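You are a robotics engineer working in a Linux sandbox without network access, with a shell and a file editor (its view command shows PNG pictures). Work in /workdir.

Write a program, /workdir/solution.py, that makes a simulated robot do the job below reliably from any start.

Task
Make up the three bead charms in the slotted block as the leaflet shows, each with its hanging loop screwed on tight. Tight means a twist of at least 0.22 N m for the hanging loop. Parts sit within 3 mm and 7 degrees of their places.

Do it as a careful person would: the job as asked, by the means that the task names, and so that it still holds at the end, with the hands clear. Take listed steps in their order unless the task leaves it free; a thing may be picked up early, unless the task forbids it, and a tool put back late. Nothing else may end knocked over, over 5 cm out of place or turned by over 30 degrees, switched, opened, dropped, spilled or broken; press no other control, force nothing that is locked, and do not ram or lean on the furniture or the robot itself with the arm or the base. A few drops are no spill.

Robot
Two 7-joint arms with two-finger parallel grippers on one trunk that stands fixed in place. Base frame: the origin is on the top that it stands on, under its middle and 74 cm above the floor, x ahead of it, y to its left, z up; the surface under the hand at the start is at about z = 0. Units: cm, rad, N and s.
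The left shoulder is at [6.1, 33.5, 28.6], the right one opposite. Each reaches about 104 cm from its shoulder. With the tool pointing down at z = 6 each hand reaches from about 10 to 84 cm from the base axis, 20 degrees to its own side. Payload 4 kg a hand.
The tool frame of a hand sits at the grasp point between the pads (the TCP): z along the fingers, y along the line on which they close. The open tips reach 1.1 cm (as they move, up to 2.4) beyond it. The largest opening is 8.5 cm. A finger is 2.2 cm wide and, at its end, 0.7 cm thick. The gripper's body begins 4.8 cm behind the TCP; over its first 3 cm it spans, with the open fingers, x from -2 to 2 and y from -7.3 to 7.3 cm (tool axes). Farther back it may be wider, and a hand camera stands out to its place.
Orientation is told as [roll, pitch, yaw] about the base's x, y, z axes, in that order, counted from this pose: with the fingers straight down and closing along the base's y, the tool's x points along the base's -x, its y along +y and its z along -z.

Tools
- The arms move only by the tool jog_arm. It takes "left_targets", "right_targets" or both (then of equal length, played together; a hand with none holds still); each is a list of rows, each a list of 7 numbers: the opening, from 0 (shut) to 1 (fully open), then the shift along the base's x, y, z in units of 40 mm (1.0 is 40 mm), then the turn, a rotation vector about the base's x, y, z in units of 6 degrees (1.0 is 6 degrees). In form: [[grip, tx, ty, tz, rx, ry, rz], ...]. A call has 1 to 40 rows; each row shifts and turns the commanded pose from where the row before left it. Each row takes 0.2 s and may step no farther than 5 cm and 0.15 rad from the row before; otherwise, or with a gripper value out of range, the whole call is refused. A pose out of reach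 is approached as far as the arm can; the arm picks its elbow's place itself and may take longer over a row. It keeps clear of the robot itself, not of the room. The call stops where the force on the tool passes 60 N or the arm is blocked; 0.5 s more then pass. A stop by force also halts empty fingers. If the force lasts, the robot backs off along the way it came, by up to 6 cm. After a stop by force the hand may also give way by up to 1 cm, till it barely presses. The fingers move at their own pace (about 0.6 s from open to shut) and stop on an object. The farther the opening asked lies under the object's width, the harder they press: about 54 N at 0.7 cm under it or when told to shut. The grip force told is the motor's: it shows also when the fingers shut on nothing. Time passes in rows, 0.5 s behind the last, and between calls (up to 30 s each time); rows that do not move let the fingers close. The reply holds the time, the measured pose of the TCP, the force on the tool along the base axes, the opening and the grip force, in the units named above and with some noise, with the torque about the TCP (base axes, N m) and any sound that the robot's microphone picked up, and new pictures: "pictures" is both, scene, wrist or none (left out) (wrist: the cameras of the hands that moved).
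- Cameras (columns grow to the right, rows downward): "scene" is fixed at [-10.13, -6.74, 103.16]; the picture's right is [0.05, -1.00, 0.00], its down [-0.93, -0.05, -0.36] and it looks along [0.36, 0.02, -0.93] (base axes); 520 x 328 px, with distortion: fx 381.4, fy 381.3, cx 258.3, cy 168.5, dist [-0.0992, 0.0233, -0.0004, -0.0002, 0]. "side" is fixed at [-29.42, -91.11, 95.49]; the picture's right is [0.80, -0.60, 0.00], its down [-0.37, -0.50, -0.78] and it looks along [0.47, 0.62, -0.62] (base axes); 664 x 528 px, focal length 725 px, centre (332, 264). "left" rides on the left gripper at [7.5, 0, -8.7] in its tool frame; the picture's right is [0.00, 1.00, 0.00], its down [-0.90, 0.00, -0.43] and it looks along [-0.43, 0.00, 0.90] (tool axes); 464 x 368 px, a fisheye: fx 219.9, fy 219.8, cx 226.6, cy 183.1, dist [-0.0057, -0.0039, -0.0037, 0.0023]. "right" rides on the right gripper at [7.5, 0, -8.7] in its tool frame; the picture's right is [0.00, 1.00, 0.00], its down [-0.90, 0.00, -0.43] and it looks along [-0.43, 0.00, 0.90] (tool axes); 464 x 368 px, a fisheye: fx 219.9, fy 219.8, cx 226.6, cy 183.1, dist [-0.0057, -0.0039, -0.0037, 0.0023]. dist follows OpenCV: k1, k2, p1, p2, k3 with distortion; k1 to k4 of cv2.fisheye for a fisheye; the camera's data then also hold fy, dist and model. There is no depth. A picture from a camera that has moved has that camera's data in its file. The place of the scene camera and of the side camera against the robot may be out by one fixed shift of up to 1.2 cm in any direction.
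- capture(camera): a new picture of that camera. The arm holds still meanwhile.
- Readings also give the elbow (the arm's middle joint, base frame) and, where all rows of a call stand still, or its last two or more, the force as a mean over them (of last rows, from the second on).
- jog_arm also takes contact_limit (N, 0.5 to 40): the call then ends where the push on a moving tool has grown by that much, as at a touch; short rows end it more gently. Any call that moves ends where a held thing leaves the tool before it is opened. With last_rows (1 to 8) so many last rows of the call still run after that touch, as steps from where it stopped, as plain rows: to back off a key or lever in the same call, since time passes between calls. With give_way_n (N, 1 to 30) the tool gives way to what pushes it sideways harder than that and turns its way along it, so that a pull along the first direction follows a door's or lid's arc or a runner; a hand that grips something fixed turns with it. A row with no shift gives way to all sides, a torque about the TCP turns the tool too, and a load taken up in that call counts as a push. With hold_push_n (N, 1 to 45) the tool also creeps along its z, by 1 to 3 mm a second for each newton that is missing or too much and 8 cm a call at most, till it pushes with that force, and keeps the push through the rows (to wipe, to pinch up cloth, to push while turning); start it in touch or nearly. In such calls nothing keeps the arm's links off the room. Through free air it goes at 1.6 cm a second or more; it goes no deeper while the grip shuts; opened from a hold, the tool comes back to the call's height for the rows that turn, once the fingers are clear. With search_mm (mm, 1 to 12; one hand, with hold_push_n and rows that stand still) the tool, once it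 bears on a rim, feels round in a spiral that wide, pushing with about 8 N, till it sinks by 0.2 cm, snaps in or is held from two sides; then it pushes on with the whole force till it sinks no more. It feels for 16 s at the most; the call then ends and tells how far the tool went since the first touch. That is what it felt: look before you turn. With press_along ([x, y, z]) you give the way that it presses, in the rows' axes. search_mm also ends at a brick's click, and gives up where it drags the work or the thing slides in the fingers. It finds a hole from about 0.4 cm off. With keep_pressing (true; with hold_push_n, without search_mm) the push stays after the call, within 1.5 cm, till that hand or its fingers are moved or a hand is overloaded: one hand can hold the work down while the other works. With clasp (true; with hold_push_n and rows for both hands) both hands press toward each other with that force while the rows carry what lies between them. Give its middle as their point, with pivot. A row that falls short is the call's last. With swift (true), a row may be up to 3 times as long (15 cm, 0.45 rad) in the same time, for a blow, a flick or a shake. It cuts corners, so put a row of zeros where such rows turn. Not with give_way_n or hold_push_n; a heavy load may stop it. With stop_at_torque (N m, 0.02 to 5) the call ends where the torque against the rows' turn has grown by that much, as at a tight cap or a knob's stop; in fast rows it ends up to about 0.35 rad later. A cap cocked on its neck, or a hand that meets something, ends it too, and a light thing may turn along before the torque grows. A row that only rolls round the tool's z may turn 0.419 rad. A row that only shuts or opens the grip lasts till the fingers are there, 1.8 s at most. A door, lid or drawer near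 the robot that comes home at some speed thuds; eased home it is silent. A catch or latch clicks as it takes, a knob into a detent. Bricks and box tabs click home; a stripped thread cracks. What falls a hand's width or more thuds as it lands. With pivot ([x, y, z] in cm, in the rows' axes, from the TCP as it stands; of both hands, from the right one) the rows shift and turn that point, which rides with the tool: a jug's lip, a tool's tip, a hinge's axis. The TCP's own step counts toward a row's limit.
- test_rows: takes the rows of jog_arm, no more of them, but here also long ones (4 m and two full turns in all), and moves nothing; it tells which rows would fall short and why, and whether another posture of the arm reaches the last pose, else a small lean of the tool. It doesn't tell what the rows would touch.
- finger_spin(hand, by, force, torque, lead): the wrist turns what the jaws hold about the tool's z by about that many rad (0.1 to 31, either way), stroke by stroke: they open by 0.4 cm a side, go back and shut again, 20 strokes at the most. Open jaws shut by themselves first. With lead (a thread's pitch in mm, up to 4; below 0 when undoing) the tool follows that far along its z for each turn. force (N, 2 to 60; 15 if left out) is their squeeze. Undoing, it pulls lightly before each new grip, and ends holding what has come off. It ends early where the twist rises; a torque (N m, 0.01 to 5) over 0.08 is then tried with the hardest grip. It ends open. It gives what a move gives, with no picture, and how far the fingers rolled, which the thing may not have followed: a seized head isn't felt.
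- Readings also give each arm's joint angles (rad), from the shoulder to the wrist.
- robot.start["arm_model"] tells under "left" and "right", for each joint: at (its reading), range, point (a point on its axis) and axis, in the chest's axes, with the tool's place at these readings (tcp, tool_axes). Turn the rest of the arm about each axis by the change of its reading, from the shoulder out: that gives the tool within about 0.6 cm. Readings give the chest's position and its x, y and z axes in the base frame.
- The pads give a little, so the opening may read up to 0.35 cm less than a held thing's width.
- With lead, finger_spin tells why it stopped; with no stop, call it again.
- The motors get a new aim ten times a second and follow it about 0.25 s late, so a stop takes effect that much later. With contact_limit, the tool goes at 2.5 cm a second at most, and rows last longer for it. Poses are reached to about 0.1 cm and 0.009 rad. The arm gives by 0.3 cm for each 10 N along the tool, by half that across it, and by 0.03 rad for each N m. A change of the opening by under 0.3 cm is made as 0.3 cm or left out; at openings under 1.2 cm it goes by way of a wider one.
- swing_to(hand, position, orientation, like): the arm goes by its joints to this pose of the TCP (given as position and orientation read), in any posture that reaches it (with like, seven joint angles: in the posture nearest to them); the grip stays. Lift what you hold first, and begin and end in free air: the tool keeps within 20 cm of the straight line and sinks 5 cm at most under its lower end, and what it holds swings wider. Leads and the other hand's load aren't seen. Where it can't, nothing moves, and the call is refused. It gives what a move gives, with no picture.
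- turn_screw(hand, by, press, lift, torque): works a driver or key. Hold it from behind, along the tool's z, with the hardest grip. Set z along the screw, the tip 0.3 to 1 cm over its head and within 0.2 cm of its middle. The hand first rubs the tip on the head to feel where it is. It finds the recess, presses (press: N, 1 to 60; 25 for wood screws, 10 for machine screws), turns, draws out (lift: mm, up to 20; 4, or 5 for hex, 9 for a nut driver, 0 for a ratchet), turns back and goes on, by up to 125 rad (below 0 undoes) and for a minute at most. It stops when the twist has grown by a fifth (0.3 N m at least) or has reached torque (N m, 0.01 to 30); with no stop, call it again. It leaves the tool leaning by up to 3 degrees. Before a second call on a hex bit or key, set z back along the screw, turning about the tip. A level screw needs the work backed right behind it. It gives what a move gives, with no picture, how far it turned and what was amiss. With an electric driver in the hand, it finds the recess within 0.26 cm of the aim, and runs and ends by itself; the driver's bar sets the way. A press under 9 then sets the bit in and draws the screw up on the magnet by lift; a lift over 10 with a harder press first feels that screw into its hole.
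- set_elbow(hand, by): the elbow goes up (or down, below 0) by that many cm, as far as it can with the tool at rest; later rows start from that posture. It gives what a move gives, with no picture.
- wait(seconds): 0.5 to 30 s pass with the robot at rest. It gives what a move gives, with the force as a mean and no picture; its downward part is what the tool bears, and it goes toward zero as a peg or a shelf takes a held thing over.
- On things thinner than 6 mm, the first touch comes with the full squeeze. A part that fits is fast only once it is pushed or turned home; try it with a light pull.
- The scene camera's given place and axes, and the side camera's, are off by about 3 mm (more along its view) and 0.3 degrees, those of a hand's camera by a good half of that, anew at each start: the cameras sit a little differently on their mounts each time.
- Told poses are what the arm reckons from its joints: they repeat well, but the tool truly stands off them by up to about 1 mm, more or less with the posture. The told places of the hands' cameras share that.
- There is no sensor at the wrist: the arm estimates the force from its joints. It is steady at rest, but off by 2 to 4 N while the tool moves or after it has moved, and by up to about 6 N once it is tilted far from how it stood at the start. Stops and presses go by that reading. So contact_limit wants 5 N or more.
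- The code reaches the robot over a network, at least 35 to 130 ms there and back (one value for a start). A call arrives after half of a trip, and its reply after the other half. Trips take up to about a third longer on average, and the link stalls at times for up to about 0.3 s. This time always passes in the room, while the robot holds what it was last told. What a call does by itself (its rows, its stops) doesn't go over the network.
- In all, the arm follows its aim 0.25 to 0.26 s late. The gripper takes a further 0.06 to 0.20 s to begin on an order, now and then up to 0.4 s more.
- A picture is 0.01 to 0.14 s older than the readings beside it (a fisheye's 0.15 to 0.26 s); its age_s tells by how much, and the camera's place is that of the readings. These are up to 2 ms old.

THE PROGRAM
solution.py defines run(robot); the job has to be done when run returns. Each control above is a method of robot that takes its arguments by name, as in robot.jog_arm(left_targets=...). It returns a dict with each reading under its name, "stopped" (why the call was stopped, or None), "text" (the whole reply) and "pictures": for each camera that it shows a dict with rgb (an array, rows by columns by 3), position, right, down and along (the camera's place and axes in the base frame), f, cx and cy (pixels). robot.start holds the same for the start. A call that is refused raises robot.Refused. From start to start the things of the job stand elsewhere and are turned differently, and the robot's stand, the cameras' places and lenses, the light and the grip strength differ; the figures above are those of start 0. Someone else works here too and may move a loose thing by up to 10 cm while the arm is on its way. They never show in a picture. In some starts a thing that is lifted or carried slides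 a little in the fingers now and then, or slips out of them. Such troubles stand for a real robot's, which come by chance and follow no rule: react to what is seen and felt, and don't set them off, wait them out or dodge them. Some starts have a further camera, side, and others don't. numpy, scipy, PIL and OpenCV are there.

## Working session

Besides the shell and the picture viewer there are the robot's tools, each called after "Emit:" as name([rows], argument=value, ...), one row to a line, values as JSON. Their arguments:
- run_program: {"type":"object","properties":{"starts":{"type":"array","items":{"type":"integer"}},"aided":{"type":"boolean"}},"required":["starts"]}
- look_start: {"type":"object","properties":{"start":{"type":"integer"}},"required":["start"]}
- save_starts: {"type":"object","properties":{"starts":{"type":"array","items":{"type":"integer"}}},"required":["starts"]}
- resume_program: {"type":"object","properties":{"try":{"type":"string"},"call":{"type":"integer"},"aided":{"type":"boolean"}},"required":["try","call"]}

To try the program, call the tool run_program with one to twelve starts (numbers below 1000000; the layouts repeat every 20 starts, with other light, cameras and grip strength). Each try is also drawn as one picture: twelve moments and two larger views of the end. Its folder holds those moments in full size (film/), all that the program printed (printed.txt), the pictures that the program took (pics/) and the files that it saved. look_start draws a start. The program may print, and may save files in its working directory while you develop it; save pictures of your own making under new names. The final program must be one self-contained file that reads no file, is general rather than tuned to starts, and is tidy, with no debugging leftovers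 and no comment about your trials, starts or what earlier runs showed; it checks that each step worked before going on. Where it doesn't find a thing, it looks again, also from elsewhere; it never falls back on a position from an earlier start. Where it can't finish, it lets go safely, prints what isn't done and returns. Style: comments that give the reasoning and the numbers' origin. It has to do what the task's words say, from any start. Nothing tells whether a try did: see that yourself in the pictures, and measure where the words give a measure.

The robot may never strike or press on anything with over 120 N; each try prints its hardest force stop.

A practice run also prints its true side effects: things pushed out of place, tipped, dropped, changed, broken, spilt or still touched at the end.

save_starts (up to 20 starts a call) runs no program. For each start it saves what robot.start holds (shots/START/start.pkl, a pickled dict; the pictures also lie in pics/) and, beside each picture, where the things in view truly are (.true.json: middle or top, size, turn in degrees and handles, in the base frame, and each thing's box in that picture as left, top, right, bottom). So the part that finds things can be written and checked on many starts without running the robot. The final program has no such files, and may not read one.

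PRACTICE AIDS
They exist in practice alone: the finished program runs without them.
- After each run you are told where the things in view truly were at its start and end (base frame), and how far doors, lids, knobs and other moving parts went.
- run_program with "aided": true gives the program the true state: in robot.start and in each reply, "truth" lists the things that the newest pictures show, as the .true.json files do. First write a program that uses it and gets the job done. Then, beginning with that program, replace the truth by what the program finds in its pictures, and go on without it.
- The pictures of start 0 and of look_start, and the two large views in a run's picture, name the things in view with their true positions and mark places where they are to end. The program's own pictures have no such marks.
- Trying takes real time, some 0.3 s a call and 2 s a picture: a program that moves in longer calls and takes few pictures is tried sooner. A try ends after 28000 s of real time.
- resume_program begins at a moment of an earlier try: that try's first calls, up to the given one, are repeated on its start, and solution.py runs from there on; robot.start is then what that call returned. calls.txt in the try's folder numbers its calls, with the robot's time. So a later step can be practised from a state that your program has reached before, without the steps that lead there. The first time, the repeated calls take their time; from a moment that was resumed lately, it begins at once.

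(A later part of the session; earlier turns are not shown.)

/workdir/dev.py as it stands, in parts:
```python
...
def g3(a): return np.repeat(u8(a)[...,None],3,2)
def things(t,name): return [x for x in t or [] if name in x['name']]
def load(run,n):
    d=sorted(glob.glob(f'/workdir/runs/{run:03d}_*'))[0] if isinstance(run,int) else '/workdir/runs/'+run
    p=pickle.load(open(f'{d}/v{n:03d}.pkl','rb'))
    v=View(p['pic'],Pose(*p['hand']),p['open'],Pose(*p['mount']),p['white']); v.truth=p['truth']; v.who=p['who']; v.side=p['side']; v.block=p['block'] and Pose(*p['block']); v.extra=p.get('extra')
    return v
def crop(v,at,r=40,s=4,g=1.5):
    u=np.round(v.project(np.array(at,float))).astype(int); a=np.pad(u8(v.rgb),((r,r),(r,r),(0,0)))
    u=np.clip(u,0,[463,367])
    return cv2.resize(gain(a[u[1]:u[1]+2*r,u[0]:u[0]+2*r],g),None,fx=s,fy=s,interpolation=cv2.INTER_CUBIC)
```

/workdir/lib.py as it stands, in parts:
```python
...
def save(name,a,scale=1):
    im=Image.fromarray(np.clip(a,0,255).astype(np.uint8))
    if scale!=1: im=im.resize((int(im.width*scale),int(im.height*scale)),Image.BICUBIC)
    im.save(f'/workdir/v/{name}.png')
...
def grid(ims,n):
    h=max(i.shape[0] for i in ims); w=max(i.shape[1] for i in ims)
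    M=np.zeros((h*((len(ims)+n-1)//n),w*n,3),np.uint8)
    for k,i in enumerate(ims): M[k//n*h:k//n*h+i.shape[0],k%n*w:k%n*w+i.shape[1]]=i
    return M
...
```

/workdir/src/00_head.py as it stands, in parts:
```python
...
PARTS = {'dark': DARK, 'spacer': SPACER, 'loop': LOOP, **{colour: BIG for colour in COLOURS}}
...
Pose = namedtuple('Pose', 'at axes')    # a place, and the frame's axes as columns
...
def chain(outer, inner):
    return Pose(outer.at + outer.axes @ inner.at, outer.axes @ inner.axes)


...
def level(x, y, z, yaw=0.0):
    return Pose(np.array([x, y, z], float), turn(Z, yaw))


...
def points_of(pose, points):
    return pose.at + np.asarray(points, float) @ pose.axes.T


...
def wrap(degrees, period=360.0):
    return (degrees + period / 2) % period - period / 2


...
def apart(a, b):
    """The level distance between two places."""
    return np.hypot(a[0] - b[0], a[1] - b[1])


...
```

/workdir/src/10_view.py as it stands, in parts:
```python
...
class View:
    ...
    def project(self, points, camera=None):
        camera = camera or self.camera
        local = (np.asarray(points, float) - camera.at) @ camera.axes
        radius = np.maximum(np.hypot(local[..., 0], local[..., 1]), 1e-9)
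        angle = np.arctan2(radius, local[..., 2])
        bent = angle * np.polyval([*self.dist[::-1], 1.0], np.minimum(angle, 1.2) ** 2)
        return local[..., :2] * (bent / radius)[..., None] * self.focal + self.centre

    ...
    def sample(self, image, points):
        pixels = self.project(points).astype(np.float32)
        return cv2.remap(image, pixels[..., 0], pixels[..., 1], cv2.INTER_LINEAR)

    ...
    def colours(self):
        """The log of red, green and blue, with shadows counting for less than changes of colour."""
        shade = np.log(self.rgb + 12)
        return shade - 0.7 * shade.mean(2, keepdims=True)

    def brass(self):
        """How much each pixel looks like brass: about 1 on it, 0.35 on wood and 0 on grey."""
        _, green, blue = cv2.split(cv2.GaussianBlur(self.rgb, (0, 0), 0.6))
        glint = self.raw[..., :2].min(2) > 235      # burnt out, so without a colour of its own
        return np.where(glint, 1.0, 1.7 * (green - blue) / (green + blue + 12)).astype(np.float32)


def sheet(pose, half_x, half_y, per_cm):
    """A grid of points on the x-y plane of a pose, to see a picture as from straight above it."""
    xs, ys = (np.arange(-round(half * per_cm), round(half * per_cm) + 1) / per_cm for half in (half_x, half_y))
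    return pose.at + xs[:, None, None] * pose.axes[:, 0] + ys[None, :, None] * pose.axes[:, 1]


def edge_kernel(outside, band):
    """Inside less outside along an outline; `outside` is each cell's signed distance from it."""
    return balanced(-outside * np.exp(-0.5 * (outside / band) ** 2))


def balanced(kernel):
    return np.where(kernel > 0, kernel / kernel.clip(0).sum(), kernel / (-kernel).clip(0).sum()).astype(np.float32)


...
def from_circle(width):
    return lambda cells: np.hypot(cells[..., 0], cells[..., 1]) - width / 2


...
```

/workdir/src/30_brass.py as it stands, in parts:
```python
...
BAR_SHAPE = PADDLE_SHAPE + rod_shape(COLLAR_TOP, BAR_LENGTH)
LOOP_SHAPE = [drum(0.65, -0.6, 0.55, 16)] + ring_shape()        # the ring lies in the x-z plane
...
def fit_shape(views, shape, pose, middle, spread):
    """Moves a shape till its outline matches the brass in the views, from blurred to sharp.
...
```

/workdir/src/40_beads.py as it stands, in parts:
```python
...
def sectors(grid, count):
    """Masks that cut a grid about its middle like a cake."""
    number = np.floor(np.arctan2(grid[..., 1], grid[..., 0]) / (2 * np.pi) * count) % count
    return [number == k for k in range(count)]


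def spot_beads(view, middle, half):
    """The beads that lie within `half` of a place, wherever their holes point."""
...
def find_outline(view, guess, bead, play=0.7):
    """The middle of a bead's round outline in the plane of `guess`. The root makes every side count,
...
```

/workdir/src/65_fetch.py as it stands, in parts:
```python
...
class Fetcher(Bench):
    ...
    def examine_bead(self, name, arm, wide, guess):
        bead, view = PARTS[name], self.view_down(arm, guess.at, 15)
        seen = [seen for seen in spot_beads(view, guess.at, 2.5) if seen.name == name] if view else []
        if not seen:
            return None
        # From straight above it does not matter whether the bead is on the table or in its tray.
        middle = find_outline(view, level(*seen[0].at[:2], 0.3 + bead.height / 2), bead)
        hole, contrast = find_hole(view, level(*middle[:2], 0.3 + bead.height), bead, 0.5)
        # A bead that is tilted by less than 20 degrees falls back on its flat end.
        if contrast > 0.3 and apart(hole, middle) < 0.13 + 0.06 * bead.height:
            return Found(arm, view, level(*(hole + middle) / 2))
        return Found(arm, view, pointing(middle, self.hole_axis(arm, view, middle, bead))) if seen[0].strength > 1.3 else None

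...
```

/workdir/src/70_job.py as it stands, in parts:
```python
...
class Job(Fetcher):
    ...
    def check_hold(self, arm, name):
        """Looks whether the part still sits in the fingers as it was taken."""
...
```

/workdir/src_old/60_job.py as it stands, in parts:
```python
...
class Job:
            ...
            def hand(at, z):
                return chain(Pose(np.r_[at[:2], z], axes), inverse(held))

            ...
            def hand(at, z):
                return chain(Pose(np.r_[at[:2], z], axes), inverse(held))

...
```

```bash
cd /workdir; awk '/===== spacer2/{f=1} f&&n++<37' runs/025_start0/log.txt | grep -v "beads \[" | cut -c1-230 | tail -22; echo; awk '/===== loop1/{f=1} f&&n++<30' runs/025_start0/log.txt | cut -c1-230; echo;  awk '/===== bar3/{f=1} f&&n++<22' runs/025_start1/log.txt | cut -c1-230
```

```text
[2131s v189] hold true-est [ 0.03 -0.04 -0.04] tilt 0 yaw -90.0
[2132s v190] look _run_code/add_part/thread_bead/check_hold r [27.67  0.96 16.28] [-120.   -0.    0.] q[ 56  23  -2 107   1  50   1] F[-0.3 -1.1  0.1] o2.15
[2132s v190]    hole check_hold [ 0.   -0.03  0.  ] 0.70
[2141s v190]    ! thread_bead/feel/send r [27.75  0.99 11.59] [-120.    0.    0.] q[ 56  28  -2 111   1  42   1] F[-0.1 -0.5  0.2] o2.15 stopped in row 7 (right hand): CONTACT
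[2142s v190]    ! thread_bead/feel/send r [27.77  0.99 11.59] [-120.    0.    0.] q[ 56  28  -2 111   1  42   1] F[-0.7  0.   0.1] o2.15 stopped in row 3 (right hand): CONTACT
[2148s v190]    shut add_part/thread_bead 2.69
[2150s v190] !!! Setback _run_code/add_part/thread_bead it is not on the rod
[2157s v191] look fetch/find/view_down/view_from r [ 24.76 -31.11  15.25] [-105.    0.   -0.] q[  9  -1   4 142   0  39  70] F[-0.1 -2.1 -0.1] o3.08
[2161s v192] look find/examine_bead/view_down/view_from r [ 30.22 -34.53   6.25] [-105.   -0.    0.] q[ -1  22   3 143  -4  15  83] F[-1.  -1.3 -0.7] o3.04
[2161s v192]    hole examine_bead [-0.   -0.01  0.  ] 0.68
[2161s v192] found spacer <[ 32.13 -27.38   0.98] z[0.0, 0.0, 1.0] h0> true-est [ 0.07 -0.02  0.03] tilt 0 yaw -160.0
[2179s v192]    ! fetch/feel/send r [ 32.15 -27.39   2.83] [130.   0.   0.] q[ 12  31   0 140   0  10 -61] F[ 0.7 -0.5  0.6] o3.08 stopped in row 13 (right hand): CONTACT
[2180s v192]    ! fetch/feel/send r [ 32.17 -27.38   2.84] [130.   0.  -0.] q[ 12  31   0 140   0  10 -61] F[ 0.8 -0.1 -0.2] o3.04 stopped in row 2 (right hand): CONTACT
[2182s v192]    shut fetch/lift 2.18
[2183s v192] lifted r [ 32.15 -27.41   7.07] [130.   0.   0.] q[ 14  22   1 138   0  20 -62] F[-0.2 -1.  -3.3] o2.18 held <[-0.01  0.    2.04] z[0.01, 0.0, -1.0] h-230> true-est [ 0.05  0.01 -0.03] tilt 0 yaw -160.0
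[2190s v192] hold true-est [ 0.04  0.03 -0.03] tilt 0 yaw -50.0
[2191s v193] look _run_code/add_part/thread_bead/check_hold r [27.68  0.96 16.38] [-120.    0.   -0.] q[ 56  23  -2 107   1  50   2] F[ 0.2 -1.   0.5] o2.18
[2191s v193]    hole check_hold [ 0.02  0.04 -0.  ] 0.68
[2199s v193]    ! thread_bead/feel/send r [27.71  1.05 12.5 ] [-120.    1.    0.] q[ 56  26  -2 111   1  43   2] F[ 0.1 -2.1  0.9] o2.18 stopped in row 4 (right hand): CONTACT
[2201s v193]    ! thread_bead/feel/send r [27.7   1.05 12.49] [-120.    1.    0.] q[ 56  26  -2 111   1  43   1] F[-0.2 -1.2  0.7] o2.18 stopped in row 3 (right hand): CONTACT
[2207s v193]    shut add_part/thread_bead 2.69
[2209s v193] !!! Setback _run_code/add_part/thread_bead it is not on the rod

[2779s v249] ===== loop1 2510r
[2791s v250] look fetch/find/view_down/view_from l [24.56 34.1  15.26] [75. -0.  0.] q[ -6  -1  -2 142   0  39 109] F[1.3 0.8 1.5] o3.2
[2791s v250]    brass [] []
[2808s v251] look fetch/find/view_down/view_from l [16.6  17.78 15.27] [-90.  -0.   0.] q[  50   -2   -5  143    0   39 -144] F[ 1.7 -0.5  0.5] o3.2
[2808s v251]    brass [] []
[2821s v252] look fetch/find/view_down/view_from l [24.47 30.16 15.35] [135.  -0.  -0.] q[ 10  -2   1 142   1  39  36] F[1.  1.4 2.7] o3.2
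[2821s v252]    brass [] []
[2830s v253] look fetch/find/view_down/view_from l [16.66 48.31 15.39] [90. -0.  0.] q[-49  -2   6 143   1  39 145] F[ 1.6  0.9 -0.4] o3.2
[2830s v253]    brass [] []
[2843s v254] look fetch/find/view_down/view_from l [24.49 35.81 15.33] [-135.   -0.   -0.] q[-12  -1  -3 142   0  39 -36] F[0.8 0.7 1.2] o3.2
[2843s v254]    brass [] []
[2851s v255] look fetch/find/view_down/view_from l [13.03 15.38 15.34] [120.  -0.   0.] q[ 69  -1   1 142   0  39  -7] F[ 1.5  0.9 -0.5] o3.2
[2851s v255]    brass [] [[15.6, 1.3], [15.1, 5.6]]
[2862s v256] look find/examine_loop/view_down/view_from l [22.33  5.68  6.33] [ 0.  0. -0.] q[ 58  27  -1 129   1  24 120] F[1.1 0.2 0.8] o3.2
[2873s v257] look find/examine_loop/view_aslant/view_from l [15.48  6.11  8.25] [105. -10.  -0.] q[ 71  26   0 125   1  39   3] F[ 1.9 -0.2 -2.2] o3.2
[2873s v257]    fit_loop <[14.92  5.5   0.66] z[0.0, 0.0, 1.0] h68> 0.96
[2873s v257] found loop <[14.92  5.5   0.66] z[0.0, 0.0, 1.0] h68> true-est [ 0.08 -4.3  -0.66] tilt 90 yaw -128.0
[2883s v257]    ! fetch/feel/send l [14.91  5.65  2.42] [68.  0.  0.] q[ 67  33  -6 136  15  12  26] F[0.7 2.  1.5] o2.26 stopped in row 13 (left hand): CONTACT
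[2884s v257]    ! fetch/feel/send l [14.92  5.6   2.42] [68.  0.  0.] q[ 67  33  -6 136  15  12  26] F[2.7 0.1 1.8] o2.26 stopped in row 2 (left hand): CONTACT
[2889s v257]    shut fetch/lift 0.39
[2890s v257] lifted l [14.93  5.5   7.86] [68.  0.  0.] q[ 62  23 -12 133  11  25  29] F[-0.1  1.  -1.4] o0.39 held <[0.08 0.   3.19] z[0.0, 0.0, -1.0] h-0> true-est [ 0.1  -4.22 -4.67] tilt 90 yaw -128.0
[2894s v257] hold true-est [-12.66  -6.3  -13.9 ] tilt 90 yaw -128.0
[2895s v258] look _run_code/add_part/add_loop/check_hold l [27.66  7.59 17.08] [90.  0.  0.] q[ 50  14   1 119   0  47  41] F[ 1.3  2.1 -0.8] o0.39
[2895s v258]    fit check_hold <[27.63  7.62 11.59] z[0.0, -0.04, 1.0] h-270> 0.79 moved [-0.02  0.12 -2.29]
[2895s v258] !!! Setback add_part/add_loop/check_hold it has slid in the fingers
[2899s v258]    swung l [13.08  8.08 19.97] [105.   0.  -0.] q[ 65   2  -9 127   1  51   1] F[2.1 0.6 0.1] o0.39
[2901s v259] look put_down/free_spot/view_down/view_from l [13.13  8.09 10.26] [105.   0.  -0.] q[ 67  16  -9 136   5  28  -5] F[ 1.8 -0.5  0.2] o0.39
[2901s v259] free spot [15.    7.02  0.  ]
[2911s v259]    ! let_go/feel/send l [15.    7.12  3.84] [105.   0.   0.] q[ 70  29   0 138   0  13   5] F[2.  1.1 1.7] o0.39 stopped in row 22 (left hand): CONTACT
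[2912s v259]    ! let_go/feel/send l [15.01  7.09  3.84] [105.   0.   0.] q[ 70  29   0 138   0  13   5] F[2.1 0.9 0.8] o0.39 stopped in row 2 (left hand): CONTACT

[221s v18] ===== bar3 208r
[226s v18]    swung l [27.53 20.73 20.01] [150.  -0.  -0.] q[ 38   0   9 129   0  51   0] F[ 0.4 -0.3 -1.8] o2.0
[228s v19] look fetch_bar/find/view_down/view_from l [27.45 20.67 15.41] [150.   0.   0.] q[ 37   6   9 134  -2  40   3] F[ 0.8  0.2 -0.8] o2.0
[228s v19]    brass [[30.2, 9.0], [41.0, 9.8]] [[26.1, 20.7], [26.6, 14.8], [27.2, 9.2]]
[232s v20] look find/examine_bar/view_aslant/view_from l [27.78  6.05  6.91] [135.  -0.  -0.] q[ 51  28  -1 124   1  28  -7] F[ 0.9  1.1 -1.2] o2.0
[232s v20]    fit_bar <[30.22  9.26  2.3 ] z[1.0, 0.08, -0.01] h5> 0.96
[232s v20] found bar <[30.22  9.26  2.3 ] z[1.0, 0.08, -0.01] h5> true-est [-0.01  0.   -0.04] tilt 90 yaw -85.0
[246s v21] look _run_code/add_part/stand_bar/fetch_bar l [36.29  9.72  7.31] [ 4. 45. -1.] q[ 20  56  -4  81 -17  84 160] F[ 1.7  3.5 -1.3] o1.6
[246s v21]    fit fetch_bar <[30.32  9.27  2.2 ] z[1.0, 0.08, 0.0] h5> 0.97 moved [0.09 0.01 0.  ]
[256s v21]    shut fetch_bar/lift 0.36
[258s v21] lifted l [36.31  9.71  7.37] [ 5. 45. -0.] q[ 21  56  -3  81 -17  85 160] F[ 1.   1.9 -2.2] o0.36 held <[3.43 0.01 5.1 ] z[-0.71, 0.0, -0.71] h-0> true-est [-0.08  0.02  0.  ] tilt 90 yaw -85.0
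[268s v21] hold true-est [ 0.07 -0.   -0.1 ] tilt 0 yaw -90.0
[269s v22] look _run_code/add_part/stand_bar/check_hold l [ 31.5  -15.5   10.75] [ -0. -45.   0.] q[87 45  2 98 61 52 48] F[ 0.9  1.  -0.6] o0.36
[269s v22]    fit check_hold <[ 34.17 -15.61   3.96] z[-0.15, -0.0, 0.99] h-0> 0.87 moved [ 1.5  -0.12 -0.76]
[279s v23] look _run_module_as_main/_run_code/add_part/stand_bar l [ 28.65 -15.49   9.69] [ -0. -45.  -0.] q[90 47  1 99 61 53 45] F[ 1.6  0.8 -1.1] o2.0
[279s v23]    fit stand_bar <[ 32.65 -15.53   0.81] z[-0.0, -0.0, 1.0] h-0> 0.47 moved [0. 0. 0.]
[279s v23] !!! Setback _run_code/add_part/stand_bar it does not stand in the slot
[287s v24] look fetch_bar/find/view_down/view_from l [27.49 20.69 15.41] [150.  -0.  -0.] q[ 33   6   4 134  -1  40   1] F[ 0.5 -0.7 -0.9] o2.0
[287s v24]    brass [] [[26.1, 20.7], [26.7, 15.0], [27.2, 9.2]]
[289s v25] look fetch_bar/find/view_down/view_from l [28.48 18.69 15.39] [150.   0.   0.] q[ 30   8  -2 131   0  40  -2] F[-0.8  1.1 -1.6] o2.0
[289s v25]    brass [] [[26.7, 14.8], [26.2, 20.7], [27.2, 9.1]]
[293s v26] look fetch_bar/find/view_down/view_from l [21.86 22.22 15.41] [90.  0. -0.] q[ 26  -1  -8 142   0  39  57] F[ 1.5 -0.2 -0.2] o2.0
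```

```bash
cd /workdir; cat >> dev.py <<'E'
np.set_printoptions(suppress=True,precision=2,linewidth=200)
def views(run): return [load(run,int(f[-7:-4])) for f in sorted(glob.glob(f'/workdir/runs/{run}/v*.pkl'))]
def overlay(v,shape,pose,c=None,col=(0,255,0),r=40,s=4,mask=True,im=None):
    c=pose.at if c is None else c; u0=np.clip(np.round(v.project(c)).astype(int),0,[463,367])
    if im is None:
        im=crop(v,c,r,s)
        if mask:
            m=np.pad(v.clear,r)[u0[1]:u0[1]+2*r,u0[0]:u0[0]+2*r]; m=cv2.resize(m,None,fx=s,fy=s,interpolation=cv2.INTER_NEAREST)
            im[m<.5,2]=np.minimum(255,im[m<.5,2].astype(int)+50)
    for piece in shape:
        u=v.project(points_of(pose,piece))-(u0-r)
        cv2.polylines(im,[np.round((cv2.convexHull(u.astype(np.float32))+.5)*s-.5).astype(np.int32)],True,col,1)
    return im
def held(v): return chain(v.hand,Pose(*v.extra['held']))
E
cat > t27.py <<'E'
from dev import *
ims=[]
for run,n in (('025_start0',258),('025_start0',263),('025_start0',268)):
    v=load(run,n); ims.append(overlay(v,LOOP_SHAPE,held(v),r=50,s=4))
for run,n in (('025_start1',23),('025_start1',18),('025_start3',23)):
    v=load(run,n); t=min(things(v.truth,'bar'),key=lambda t:np.linalg.norm(t['centre']-v.hand.at)); p=Pose(np.array(t['centre'])-5.5*Z,v.block.axes)
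    ims.append(overlay(v,BAR_SHAPE[1:],p,points_of(p,(0,0,4)),r=100,s=2)); print(v.who,fit_shape([v],BAR_SHAPE[1:],p,(0,0,0),(0,0,0,3,0,0))[1])
save('a',grid(ims,3))
E
python3 t27.py; grep -n -B7 -A3 "first touch" runs/025_start[03]/log.txt | cut -c1-300 | head -30
```

```text
['_run_module_as_main', '_run_code', 'add_part', 'stand_bar'] 0.46532142
['_run_module_as_main', '_run_code', 'add_part', 'stand_bar'] 0.86215305
['_run_module_as_main', '_run_code', 'add_part', 'stand_bar'] 0.641683
runs/025_start0/log.txt-54-[254s v22]    shut fetch_bar/lift 0.35
runs/025_start0/log.txt-55-[255s v22] lifted l [32.73 20.52  7.29] [ 1. 45. -1.] q[  2  53 -19  95   0  77 159] F[ 0.9 -0.6 -2. ] o0.35 held <[3.47 0.03 5.08] z[-0.7, -0.01, -0.71] h-0> true-est [-0.08 -0.    0.03] tilt 90 yaw -89.0
runs/025_start0/log.txt-56-[266s v22] hold true-est [-0.04  0.04 -0.05] tilt 2 yaw -85.0
runs/025_start0/log.txt-57-[267s v23] look _run_code/add_part/stand_bar/check_hold l [26.51 -5.4  10.58] [ -0. -45.  -0.] q[ 93  38   1 119  67  49  31] F[ 2.3  1.2 -2.9] o0.35
runs/025_start0/log.txt-58-[267s v23]    fit check_hold <[28.69 -5.46  3.95] z[-0.11, -0.0, 0.99] h0> 0.88 moved [ 1.06 -0.06 -0.58]
runs/025_start0/log.txt-59-[273s v23]    ! stand_bar/feel/send l [26.57 -5.51  8.72] [ -0. -45.  -0.] q[ 93  41   2 119  69  47  27] F[ 2.2  0.8 -1.9] o0.35 stopped in row 7 (left hand): CONTACT
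runs/025_start0/log.txt-60-[274s v23]    ! stand_bar/feel/send l [26.55 -5.51  8.68] [ -0. -45.  -0.] q[ 93  41   2 119  69  47  27] F[ 1.3  1.4 -2.8] o0.35 stopped in row 4 (left hand): CONTACT
runs/025_start0/log.txt:61:[292s v23]    ! add_part/stand_bar/send l [26.49 -5.52  6.92] [ -0. -45.   1.] q[ 92  44   1 118  70  48  25] F[ 0.2 -0.9  2.8] o0.35 the left tool went since the first touch: [-0.02, 0.02, -0.01]
runs/025_start0/log.txt-62-[296s v24] look _run_module_as_main/_run_code/add_part/stand_bar l [23.88 -5.3   9.43] [ -1. -45.   1.] q[ 94  40  -2 118  65  52  29] F[ 1.4  0.8 -4. ] o1.99
runs/025_start0/log.txt-63-[296s v24]    fit stand_bar <[27.69 -5.48  0.79] z[0.0, -0.0, 1.0] h0> 0.92 moved [0. 0. 0.]
runs/025_start0/log.txt-64-[296s v24] ===== dark1 287r
--
runs/025_start3/log.txt-42-[182s v16]    shut fetch_bar/lift 0.36
runs/025_start3/log.txt-43-[183s v16] lifted l [40.04 32.88  7.27] [ 0. 45.  0.] q[-14  59 -26  81  15  90 164] F[ 0.6  0.6 -3.4] o0.36 held <[3.53 0.05 5.07] z[-0.7, -0.0, -0.71] h0> true-est [-0.06 -0.03 -0.02] tilt 90 yaw -90.0
runs/025_start3/log.txt-44-[196s v16] hold true-est [-0.04 -0.05 -0.01] tilt 2 yaw -96.0
runs/025_start3/log.txt-45-[197s v17] look _run_code/add_part/stand_bar/check_hold l [36.77  1.01 10.7 ] [  0. -45.  -0.] q[ 76  35   2 128  89  41  24] F[-1.7  0.8  1.2] o0.36
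runs/025_start3/log.txt-46-[197s v17]    fit check_hold <[39.26  1.1   3.92] z[-0.12, 0.0, 0.99] h-0> 0.86 moved [ 1.45  0.06 -0.69]
runs/025_start3/log.txt-47-[202s v17]    ! stand_bar/feel/send l [36.63  0.93  8.7 ] [  0. -45.  -0.] q[ 76  39   2 129  92  41  18] F[-2.2  0.4 -0.7] o0.36 stopped in row 7 (left hand): CONTACT
runs/025_start3/log.txt-48-[204s v17]    ! stand_bar/feel/send l [36.59  0.93  8.52] [  0. -45.  -0.] q[ 76  39   2 129  92  41  18] F[-2.4  1.5  1.5] o0.36 stopped in row 5 (left hand): CONTACT
runs/025_start3/log.txt:49:[206s v17]    ! add_part/stand_bar/send l [36.61  0.94  6.94] [  1. -45.  -0.] q[ 76  42   2 128  94  42  14] F[-2.8  1.9  1.1] o0.36 the left tool went since the first touch: [0.03, -0.01, -1.57] | stopped in row 5 (left hand): it sank and bears again, or is held from two
runs/025_start3/log.txt-50-[210s v18] look _run_module_as_main/_run_code/add_part/stand_bar l [33.83  0.97  9.75] [  1. -45.  -0.] q[ 79  37  -1 129  86  44  20] F[-2.4  0.2 -0.4] o2.01
runs/025_start3/log.txt-51-[210s v18]    fit stand_bar <[37.7   1.01  0.75] z[0.0, -0.0, 1.0] h0> 0.92 moved [0. 0. 0.]
runs/025_start3/log.txt-52-[210s v18] ===== bar3 201r
```

View /workdir/v/a.png

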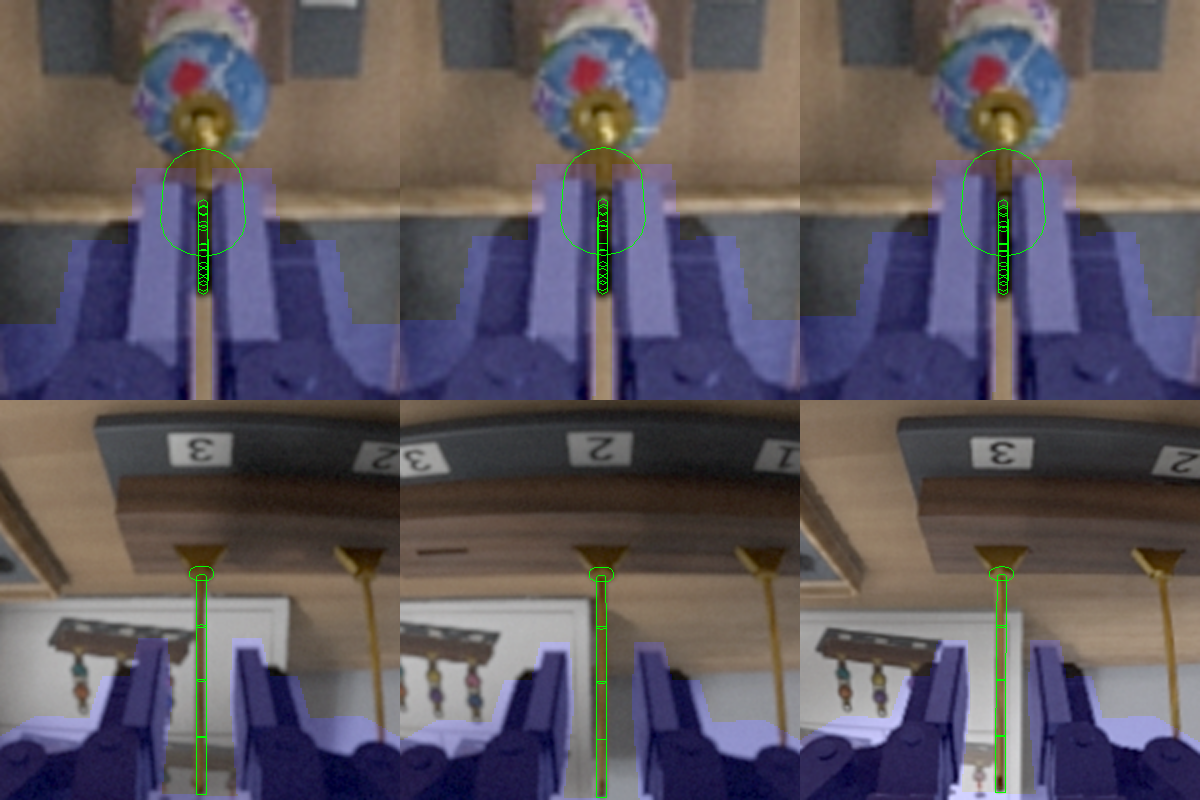

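```bash
cd /workdir; cat > t27.py <<'E'
from dev import *
ims=[]
for run,n in (('025_start0',258),('025_start0',259)):
    v=load(run,n); ims.append(crop(v,held(v).at,r=36,s=7,g=2.0)); print(v.extra,v.who,[ (t['centre'],t['yaw'],t['tilt']) for t in things(v.truth,'loop')])
v=load('025_start1',23); t=min(things(v.truth,'bar'),key=lambda t:np.linalg.norm(t['centre']-v.hand.at)); c=np.array(t['centre'])-2*Z
ims.append(crop(v,c,r=84,s=3,g=1.6)); v.rgb=g3(v.brass()*200).astype(np.float32); ims.append(crop(v,c,r=84,s=3,g=1))
save('a',grid(ims,2))
E
python3 t27.py; grep -c "check_hold.*loop\|add_loop/check_hold" runs/025_start*/log.txt; grep -A1 "look.*add_loop/check_hold" runs/025_start[13]/log.txt | cut -c1-200 | head -20
```

```text
{'held': (array([0.08, 0.  , 3.19]), array([[-1.,  0.,  0.],
       [ 0.,  1.,  0.],
       [ 0.,  0., -1.]]))} ['_run_code', 'add_part', 'add_loop', 'check_hold'] [([15.0, 1.2, 0.7], -128.0, 90)]
{'held': (array([0.08, 0.  , 3.19]), array([[-1.,  0.,  0.],
       [ 0.,  1.,  0.],
       [ 0.,  0., -1.]]))} ['put_down', 'free_spot', 'view_down', 'view_from'] [([15.0, 1.2, 0.7], -128.0, 90)]
runs/025_start0/log.txt:24
runs/025_start1/log.txt:3
runs/025_start3/log.txt:0
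runs/025_start6/log.txt:0
runs/025_start1/log.txt:[2472s v140] look _run_code/add_part/add_loop/check_hold l [32.73 -9.02 17.01] [90.  0. -0.] q[57 32 -1 88  1 59 32] F[ 1.7  0.7 -1.9] o0.4
runs/025_start1/log.txt-[2472s v140]    fit check_hold <[32.93 -8.72 13.16] z[-0.0, -0.1, 1.0] h90> 0.22 moved [ 0.19  0.37 -0.74]
--
runs/025_start1/log.txt:[2523s v145] look _run_code/add_part/add_loop/check_hold l [32.68 -8.99 16.98] [89. -0. -1.] q[56 33 -3 88  2 59 31] F[ 2.1  0.4 -1.1] o0.4
runs/025_start1/log.txt-[2523s v145]    fit check_hold <[32.75 -8.73 12.97] z[-0.0, -0.16, 0.99] h90> 0.67 moved [ 0.04  0.31 -0.97]
```

View /workdir/v/a.png

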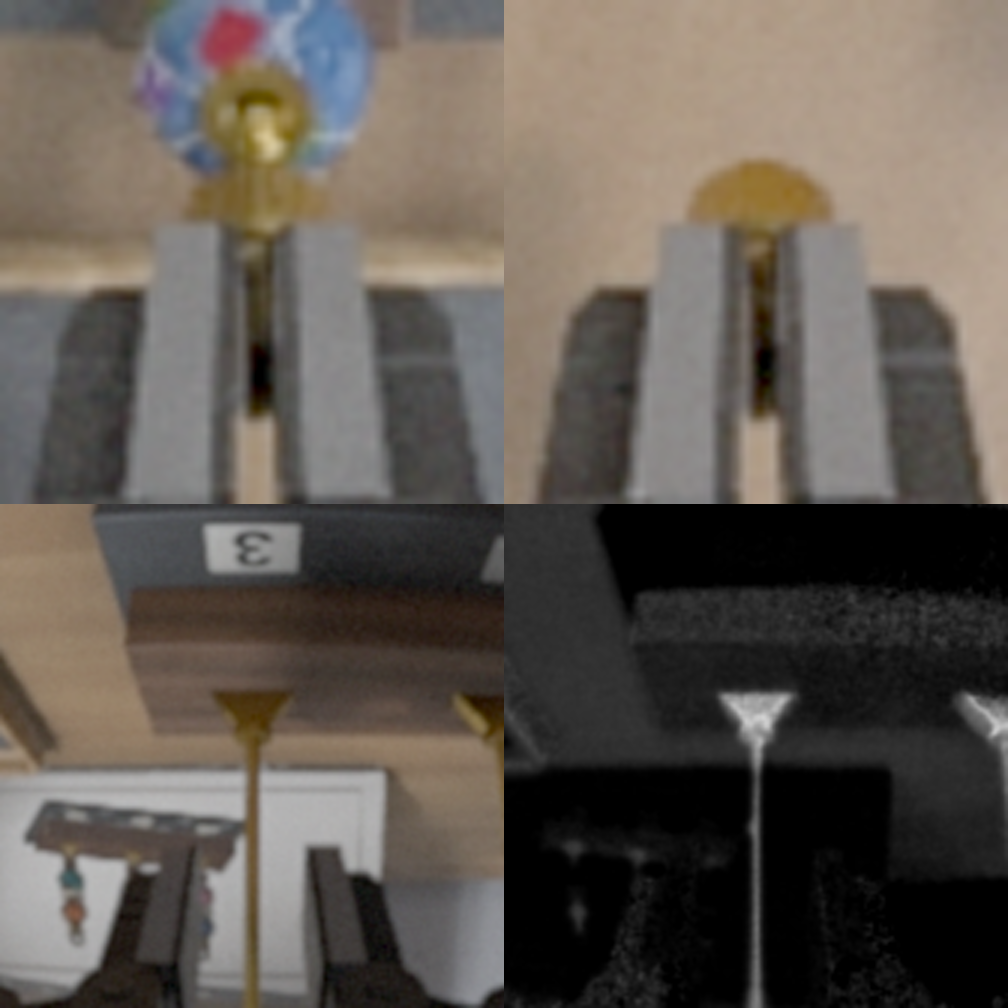

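```bash
cd /workdir; grep -h "found \|!!!\|  shut" runs/025_start6/log.txt | sed -n '22,75p' | cut -c1-190
```

```text
[787s v69]    shut fetch/lift 1.12
[788s v69] !!! Setback add_part/thread_bead/fetch it has to be put down upright and within reach
[848s v76] found dark <[20.05 -8.82  1.  ] z[0.5, 0.86, 0.0] h60> true-est [12.95 -0.48  3.5 ] tilt 0 yaw -7.0
[865s v76]    shut fetch/lift 0.90
[867s v76] !!! Setback thread_bead/fetch/lift the jaws did not get it
[903s v82] found dark <[20.77 -8.35  1.  ] z[0.39, -0.23, 0.89] h-30> true-est [12.23 -0.95  3.5 ] tilt 0 yaw -7.0
[916s v82]    shut fetch/lift 0.00
[918s v82] !!! Setback thread_bead/fetch/lift the jaws did not get it
[931s v84] found dark <[21.1 -7.5  1. ] z[0.69, 0.17, 0.7] h14> true-est [11.9 -1.8  3.5] tilt 0 yaw -7.0
[942s v84]    shut fetch/lift 0.00
[944s v84] !!! Setback thread_bead/fetch/lift the jaws did not get it
[979s v90] found dark <[20.77 -7.72  1.  ] z[0.75, -0.19, 0.63] h-15> true-est [12.23 -1.58  3.5 ] tilt 0 yaw -7.0
[996s v90]    shut fetch/lift 1.02
[997s v90] !!! Setback thread_bead/fetch/lift the jaws did not get it
[1038s v100] found dark <[10.35  2.62  1.  ] z[0.85, -0.5, -0.16] h-31> true-est [23.85 -5.83  3.5 ] tilt 0 yaw -121.0
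[1055s v100]    shut fetch/lift 1.44
[1056s v100] !!! Setback add_part/thread_bead/fetch it has to be put down upright and within reach
[1098s v106] found dark <[19.35 -7.38  1.  ] z[0.46, 0.89, 0.0] h62> true-est [14.35 -2.32  3.5 ] tilt 0 yaw -10.0
[1120s v106]    shut fetch/lift 0.00
[1122s v106] !!! Setback thread_bead/fetch/lift the jaws did not get it
[1195s v122] found dark <[19.15 -7.33  1.  ] z[0.46, 0.89, 0.0] h63> true-est [14.55 -2.37  3.5 ] tilt 0 yaw -10.0
[1212s v122]    shut fetch/lift 0.00
[1213s v122] !!! Setback thread_bead/fetch/lift the jaws did not get it
[1344s v145] found dark <[28.7  7.1  1. ] z[-0.47, 0.33, 0.82] h-215> true-est [  5.5 -10.3   3.5] tilt 0 yaw -121.0
[1367s v145]    shut fetch/lift 0.00
[1368s v145] !!! Setback thread_bead/fetch/lift the jaws did not get it
[1511s v168] found dark <[29.    6.95  1.  ] z[0.52, -0.57, 0.63] h-48> true-est [  5.2  -10.15   3.5 ] tilt 0 yaw -121.0
[1531s v168]    shut fetch/lift 0.00
[1532s v168] !!! Setback thread_bead/fetch/lift the jaws did not get it
[1532s v168] !!! Trouble _run_module_as_main/_run_code/add_part the jaws did not get it
[1731s v192] found dark <[29.22  5.82  1.  ] z[0.58, -0.22, 0.79] h-21> true-est [ 5.08 -9.12  3.5 ] tilt 0 yaw -121.0
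[1749s v192]    shut fetch/lift 0.00
[1750s v192] !!! Setback thread_bead/fetch/lift the jaws did not get it
[1836s v203] found dark <[ 31.42 -19.8    1.  ] z[-0.37, -0.81, 0.45] h-114> true-est [ 2.28 10.1   3.5 ] tilt 0 yaw -10.0
[1858s v203]    shut fetch/lift 0.00
[1859s v203] !!! Setback thread_bead/fetch/lift the jaws did not get it
[2010s v224] found dark <[23.62 12.37  1.  ] z[-0.24, 0.83, 0.5] h-254> true-est [ 10.88 -15.77   3.5 ] tilt 0 yaw -118.0
[2022s v224]    shut fetch/lift 0.38
[2024s v224] !!! Setback thread_bead/fetch/lift the jaws did not get it
[2193s v246] found dark <[28.82  6.07  1.  ] z[-0.74, 0.02, 0.67] h-182> true-est [ 5.68 -9.47  3.5 ] tilt 0 yaw -118.0
[2222s v246]    shut fetch/lift 0.80
[2222s v246] !!! Setback thread_bead/fetch/lift the jaws did not get it
[2418s v270] found dark <[28.8   5.82  1.  ] z[-0.01, -0.75, 0.66] h-91> true-est [ 5.7  -9.22  3.5 ] tilt 0 yaw -118.0
[2438s v270]    shut fetch/lift 0.00
[2440s v270] !!! Setback thread_bead/fetch/lift the jaws did not get it
[2510s v280] found dark <[ 32.2  -19.93   1.  ] z[-0.17, 0.54, 0.82] h-253> true-est [ 2.1  10.13  3.5 ] tilt 0 yaw -7.0
[2529s v280]    shut fetch/lift 0.00
[2531s v280] !!! Setback thread_bead/fetch/lift the jaws did not get it
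[2674s v304] found dark <[14.97 -1.78  1.  ] z[-0.17, 0.69, 0.7] h-257> true-est [19.53 -1.62  3.5 ] tilt 0 yaw -118.0
[2694s v304]    shut fetch/lift 0.00
[2695s v304] !!! Setback thread_bead/fetch/lift the jaws did not get it
[2849s v327] found dark <[14.95 -1.7   1.  ] z[-0.03, 0.69, 0.72] h-267> true-est [19.55 -1.7   3.5 ] tilt 0 yaw -118.0
[2864s v327]    shut fetch/lift 0.00
[2865s v327] !!! Setback thread_bead/fetch/lift the jaws did not get it
```

```bash
cd /workdir; grep -h "  ! " runs/025_start*/log.txt | grep -v CONTACT | sed 's/\[[0-9]*s v[0-9]*\]//' | cut -c1-330 | awk '{k=$2 $3; if(c[k]++<2) print}' | head -30; grep -h "REFUSED" runs/025_start*/log.txt | cut -c1-260 | head; grep -h swung runs/025*/log.txt | sed 's/.*q\[//' | awk '{print $3}' | sort -n | uniq -c | awk '{printf "%s:%s ",$2,$1}'
```

```text
    ! add_part/stand_bar/send l [26.49 -5.52  6.92] [ -0. -45.   1.] q[ 92  44   1 118  70  48  25] F[ 0.2 -0.9  2.8] o0.35 the left tool went since the first touch: [-0.02, 0.02, -0.01]
    ! add_part/stand_bar/send l [36.61  0.94  6.94] [  1. -45.  -0.] q[ 76  42   2 128  94  42  14] F[-2.8  1.9  1.1] o0.36 the left tool went since the first touch: [0.03, -0.01, -1.57] | stopped in row 5 (left hand): it sank and bears again, or is held from two sides; the commanded pose is now the measured one
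    ! cross/go/send r [28.25 21.26  9.02] [-30. -30.  -0.] q[81 57 -2 63 30 75 56] F[1.5 0.2 3.8] o2.49 right hand out of reach, approached as far as the arm can: row 4 (row 4: the arm would meet the other arm; short by 0.9 cm and 0.0 rad)
    ! cross/go/send r [28.25 21.24  9.02] [-30. -30.  -0.] q[81 57 -2 63 30 75 56] F[1.5 0.1 3.7] o2.49 right hand out of reach, approached as far as the arm can: row 1 (row 1: the arm would meet the other arm; short by 0.4 cm and 0.0 rad)
    ! travel/cross/swing l [21.05  7.59 19.96] [120.  -0.   0.] q[ 56   7  -3 122   0  52   1] F[-1.7 -0.2 -3. ] o1.05 the left upper arm leant on something, up to 7 N
    ! travel/cross/swing l [23.76  3.13 19.73] [-169.   20.    0.] q[  76   12   -2  119   27   51 -106] F[-2.6  0.3  2.1] o0.0 stopped (left hand): the held thing left the tool; the commanded pose is now the measured one
    ! cross/go/send l [24.23 -3.94  7.26] [90.  0. -1.] q[ 87  36  33 113 -29  40  54] F[ 0.4  1.9 -1.8] o0.0 stopped in row 1 (left hand): the held thing left the tool; the commanded pose is now the measured one
    ! thread_bead/jaws/send r [32.84 -8.82  7.71] [-140.    1.   -0.] q[ 41  28  -1 121   1  30  -3] F[ 0.2 -2.8  1.3] o0.35 stopped in row 1 (right hand): the force on the tool passed its limit at 60 N (the readings are from after the stop); the commanded pose is now the measured one
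    ! lift/rise/send r [19.62 -6.41  7.75] [-90.  -0.  -0.] q[ 62  23  -1 131   1  25  26] F[ 0.3 -0.8 -1.8] o0.0 stopped in row 3 (right hand): the held thing left the tool; the commanded pose is now the measured one
    ! lift/jaws/send r [20.99 -3.01  3.14] [-113.    1.    0.] q[ 64  33   1 128  -1  18   5] F[ 0.2 -0.2 -2.4] o3.23 right hand out of reach, approached as far as the arm can: row 1 (row 1: the arm can't take that pose from this posture; short by 0.0 cm and 0.052 rad)
[3619s v442]    SWING REFUSED [22.7 22.5 20. ] [  0. -20. -30.] it found no way there; nothing moved
[4172s v492]    SWING REFUSED [21.  -5.4 20. ] [   0.    0. -120.] it found no way there; nothing moved
[4181s v493]    SWING REFUSED [24.7 -1.2 20. ] [  0.  27. -90.] it found no way there; nothing moved
[4217s v496]    SWING REFUSED [21.  -5.4 20. ] [   0.    0. -120.] it found no way there; nothing moved
[4223s v497]    SWING REFUSED [24.7 -3.  20. ] [   0.   21. -150.] it found no way there; nothing moved
-84:1 -44:1 -31:1 -30:1 -29:1 -27:2 -26:1 -25:5 -24:1 -22:1 -20:2 -19:2 -18:2 -17:3 -16:5 -15:7 -14:2 -13:4 -12:4 -11:2 -10:9 -9:11 -8:6 8:5 9:14 10:10 11:8 12:6 13:5 14:7 15:12 16:4 17:5 18:3 19:2 20:7 21:3 22:1 23:2 24:1 25:1 27:1 28:1 29:1 30:1 36:1 75:1 89:1 101:1 106:1 
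```

```bash
cd /workdir; for s in 0 1 3 6; do echo == $s; grep -h "SLID\|held thing" runs/025_start$s/log.txt | cut -c1-230 | head -8; done; cat > t28.py <<'E'
from dev import *
import re
ims=[];k=0
for run in ('025_start0','025_start3','025_start6'):
    for l in open(f'runs/{run}/log.txt'):
        m=re.match(r'\[\d+s v(\d+)\] found dark <\[([^\]]*)\]',l)
        if m:
            n=int(m[1]); at=np.array(m[2].split(),float)
            while 'hole_axis' in load(run,n).who: n-=1
            v=load(run,n); im=crop(v,at,r=32,s=2); cv2.putText(im,f'{run[-1]}.{n}',(2,12),0,.45,(255,255,0),1); ims.append(im)
print(len(ims)); save('a',grid(ims[:70],10))
E
python3 t28.py
```

```text
== 0
== 1
[1021s v82]    SLID spacer disc [-0.07 -0.01 -0.79] tilt 0 yaw -58.00 at [32.7, -2.5, 18.7] r [32.76 -2.39 20.  ] [-130.   -0.    0.] q[ 47  20  -2 103   1  57   1] F[-0.1  0.7 -1.7] o2.16
== 3
[3259s v397]    ! travel/cross/swing l [23.76  3.13 19.73] [-169.   20.    0.] q[  76   12   -2  119   27   51 -106] F[-2.6  0.3  2.1] o0.0 stopped (left hand): the held thing left the tool; the commanded pose is now the measured 
[4526s v517]    SLID confetti bead [-0.1  -0.01 -0.33] tilt 0 yaw 122.00 at [37.7, 1.2, 13.0] r [37.79  1.27 14.33] [-130.    0.   -1.] q[46 31 -1 97  0 52  3] F[1.  0.9 4.6] o2.67
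[4897s v532]    SLID confetti bead [-0.    0.01 -0.32] tilt 1 yaw 127.00 at [37.5, 7.2, 12.9] r [37.53  7.17 14.25] [-130.    0.   -0.] q[51 36 -2 87  1 56 -3] F[0.  1.1 2.5] o2.64
[5924s v619]    ! cross/go/send l [24.23 -3.94  7.26] [90.  0. -1.] q[ 87  36  33 113 -29  40  54] F[ 0.4  1.9 -1.8] o0.0 stopped in row 1 (left hand): the held thing left the tool; the commanded pose is now the measured one
== 6
[3249s v381]    ! lift/rise/send r [19.62 -6.41  7.75] [-90.  -0.  -0.] q[ 62  23  -1 131   1  25  26] F[ 0.3 -0.8 -1.8] o0.0 stopped in row 3 (right hand): the held thing left the tool; the commanded pose is now the measured one
61
```

View /workdir/v/a.png

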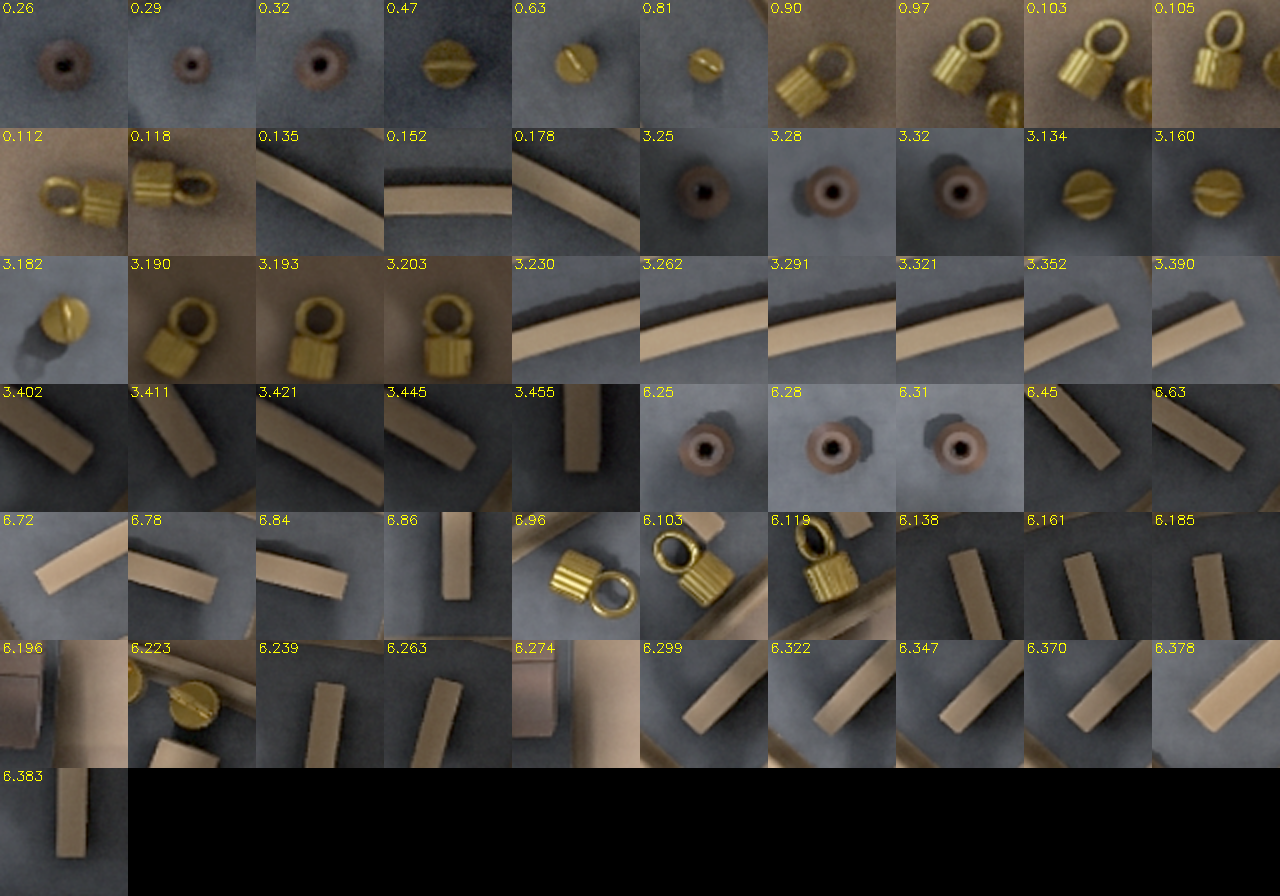

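```bash
cd /workdir; cat > t29.py <<'E'
from dev import *
import re,os
rows=[]
def feats(v,at,bead):
    mid=find_outline(v,level(*at[:2],.3+bead.height/2),bead)
    per_cm, half = 20, bead.width / 2 + 0.3
    grid_=sheet(level(0,0,0),half,half,per_cm); kernel=edge_kernel(from_circle(bead.width)(grid_),0.08)
    im=v.sample(v.colours(),sheet(level(*mid),half,half,per_cm))
    e=np.sort([np.linalg.norm((im*balanced(kernel*s)[...,None]).sum((0,1))) for s in sectors(grid_,12)])
    r=np.linalg.norm(grid_,axis=-1); rgb=v.sample(v.rgb,sheet(level(*mid),half,half,per_cm))
    c=np.median(rgb[(r>.3*bead.width)&(r<.44*bead.width)],axis=0); h,s,val=cv2.cvtColor(np.float32(c)[None,None],cv2.COLOR_RGB2HSV)[0,0]
    return mid,e,wrap(h),s,val
out={'dark':[],'spacer':[]}
for d in sorted(glob.glob('runs/02[1-5]_*')):
    run=os.path.basename(d)
    for f in sorted(glob.glob(d+'/v*.pkl')):
        p=pickle.load(open(f,'rb')); cam=chain(Pose(*p['hand']),Pose(*p['mount'])).at
        if 'view_down' not in p['who'] or cam[2]>21 or not p['block'] or p['open']<1.9 or 'free_spot' in p['who']: continue
        v=load(run,int(f[-7:-4]))
        for s in spot_beads(v,cam*(1,1,0),2.5):
            if s.name in out:
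                true=any(apart(t['centre'],s.at)<.8 and t['centre'][2]<3 for t in things(v.truth,s.name))
                mid,e,h,sat,val=feats(v,s.at,PARTS[s.name])
                out[s.name].append((true,run,f[-7:-4],s.strength,e[0],e[1],e[6],h,sat,val,mid))
pickle.dump(out,open('/tmp/f.pkl','wb'))
for k,L in out.items():
    for tr in (True,False):
        A=np.array([x[3:10] for x in L if x[0]==tr]); print(k,tr,len(A),'strength e0 e1 e6 h s v')
        if len(A): print(np.percentile(A,[0,10,50,90,100],axis=0)); print(' ratio e1/e6',np.percentile(A[:,2]/A[:,3],[0,10,50,90,100]))
E
python3 t29.py
```

```text
dark True 26 strength e0 e1 e6 h s v
[[ 1.78  0.1   0.14  0.21 16.17  0.32 29.23]
 [ 2.29  0.13  0.16  0.21 17.72  0.34 32.87]
 [ 2.6   0.16  0.19  0.25 19.55  0.37 49.18]
 [ 2.94  0.24  0.26  0.31 21.56  0.42 73.37]
 [ 3.    0.29  0.3   0.33 23.52  0.44 87.3 ]]
 ratio e1/e6 [0.61 0.71 0.78 0.91 0.92]
dark False 225 strength e0 e1 e6 h s v
[[  1.     0.     0.01   0.06  10.89   0.19  12.14]
 [  1.03   0.01   0.01   0.08  29.42   0.37  45.98]
 [  1.27   0.02   0.03   0.18  32.12   0.45  73.21]
 [  2.84   0.35   0.38   0.46  39.09   0.72 110.16]
 [  4.95   0.5    0.52   0.61  40.93   0.81 150.59]]
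 ratio e1/e6 [0.03 0.08 0.24 0.8  0.96]
spacer True 33 strength e0 e1 e6 h s v
[[  3.35   0.22   0.24   0.34  38.16   0.04  60.05]
 [  3.84   0.24   0.26   0.35  38.84   0.07  62.97]
 [  4.42   0.31   0.32   0.41  42.36   0.1  103.03]
 [  4.98   0.36   0.37   0.49  51.43   0.12 177.42]
 [  5.21   0.39   0.39   0.5   66.89   0.14 255.34]]
 ratio e1/e6 [0.5  0.54 0.87 0.94 0.96]
spacer False 57 strength e0 e1 e6 h s v
[[   1.      0.      0.      0.02 -147.21    0.01   27.91]
 [   1.2     0.01    0.02    0.04 -144.8     0.11   33.91]
 [   1.38    0.02    0.03    0.05 -140.73    0.13   50.3 ]
 [   1.51    0.03    0.04    0.06 -136.76    0.16   55.76]
 [   4.48    0.15    0.17    0.26   34.61    0.2   102.98]]
 ratio e1/e6 [0.12 0.33 0.52 0.68 0.73]
```

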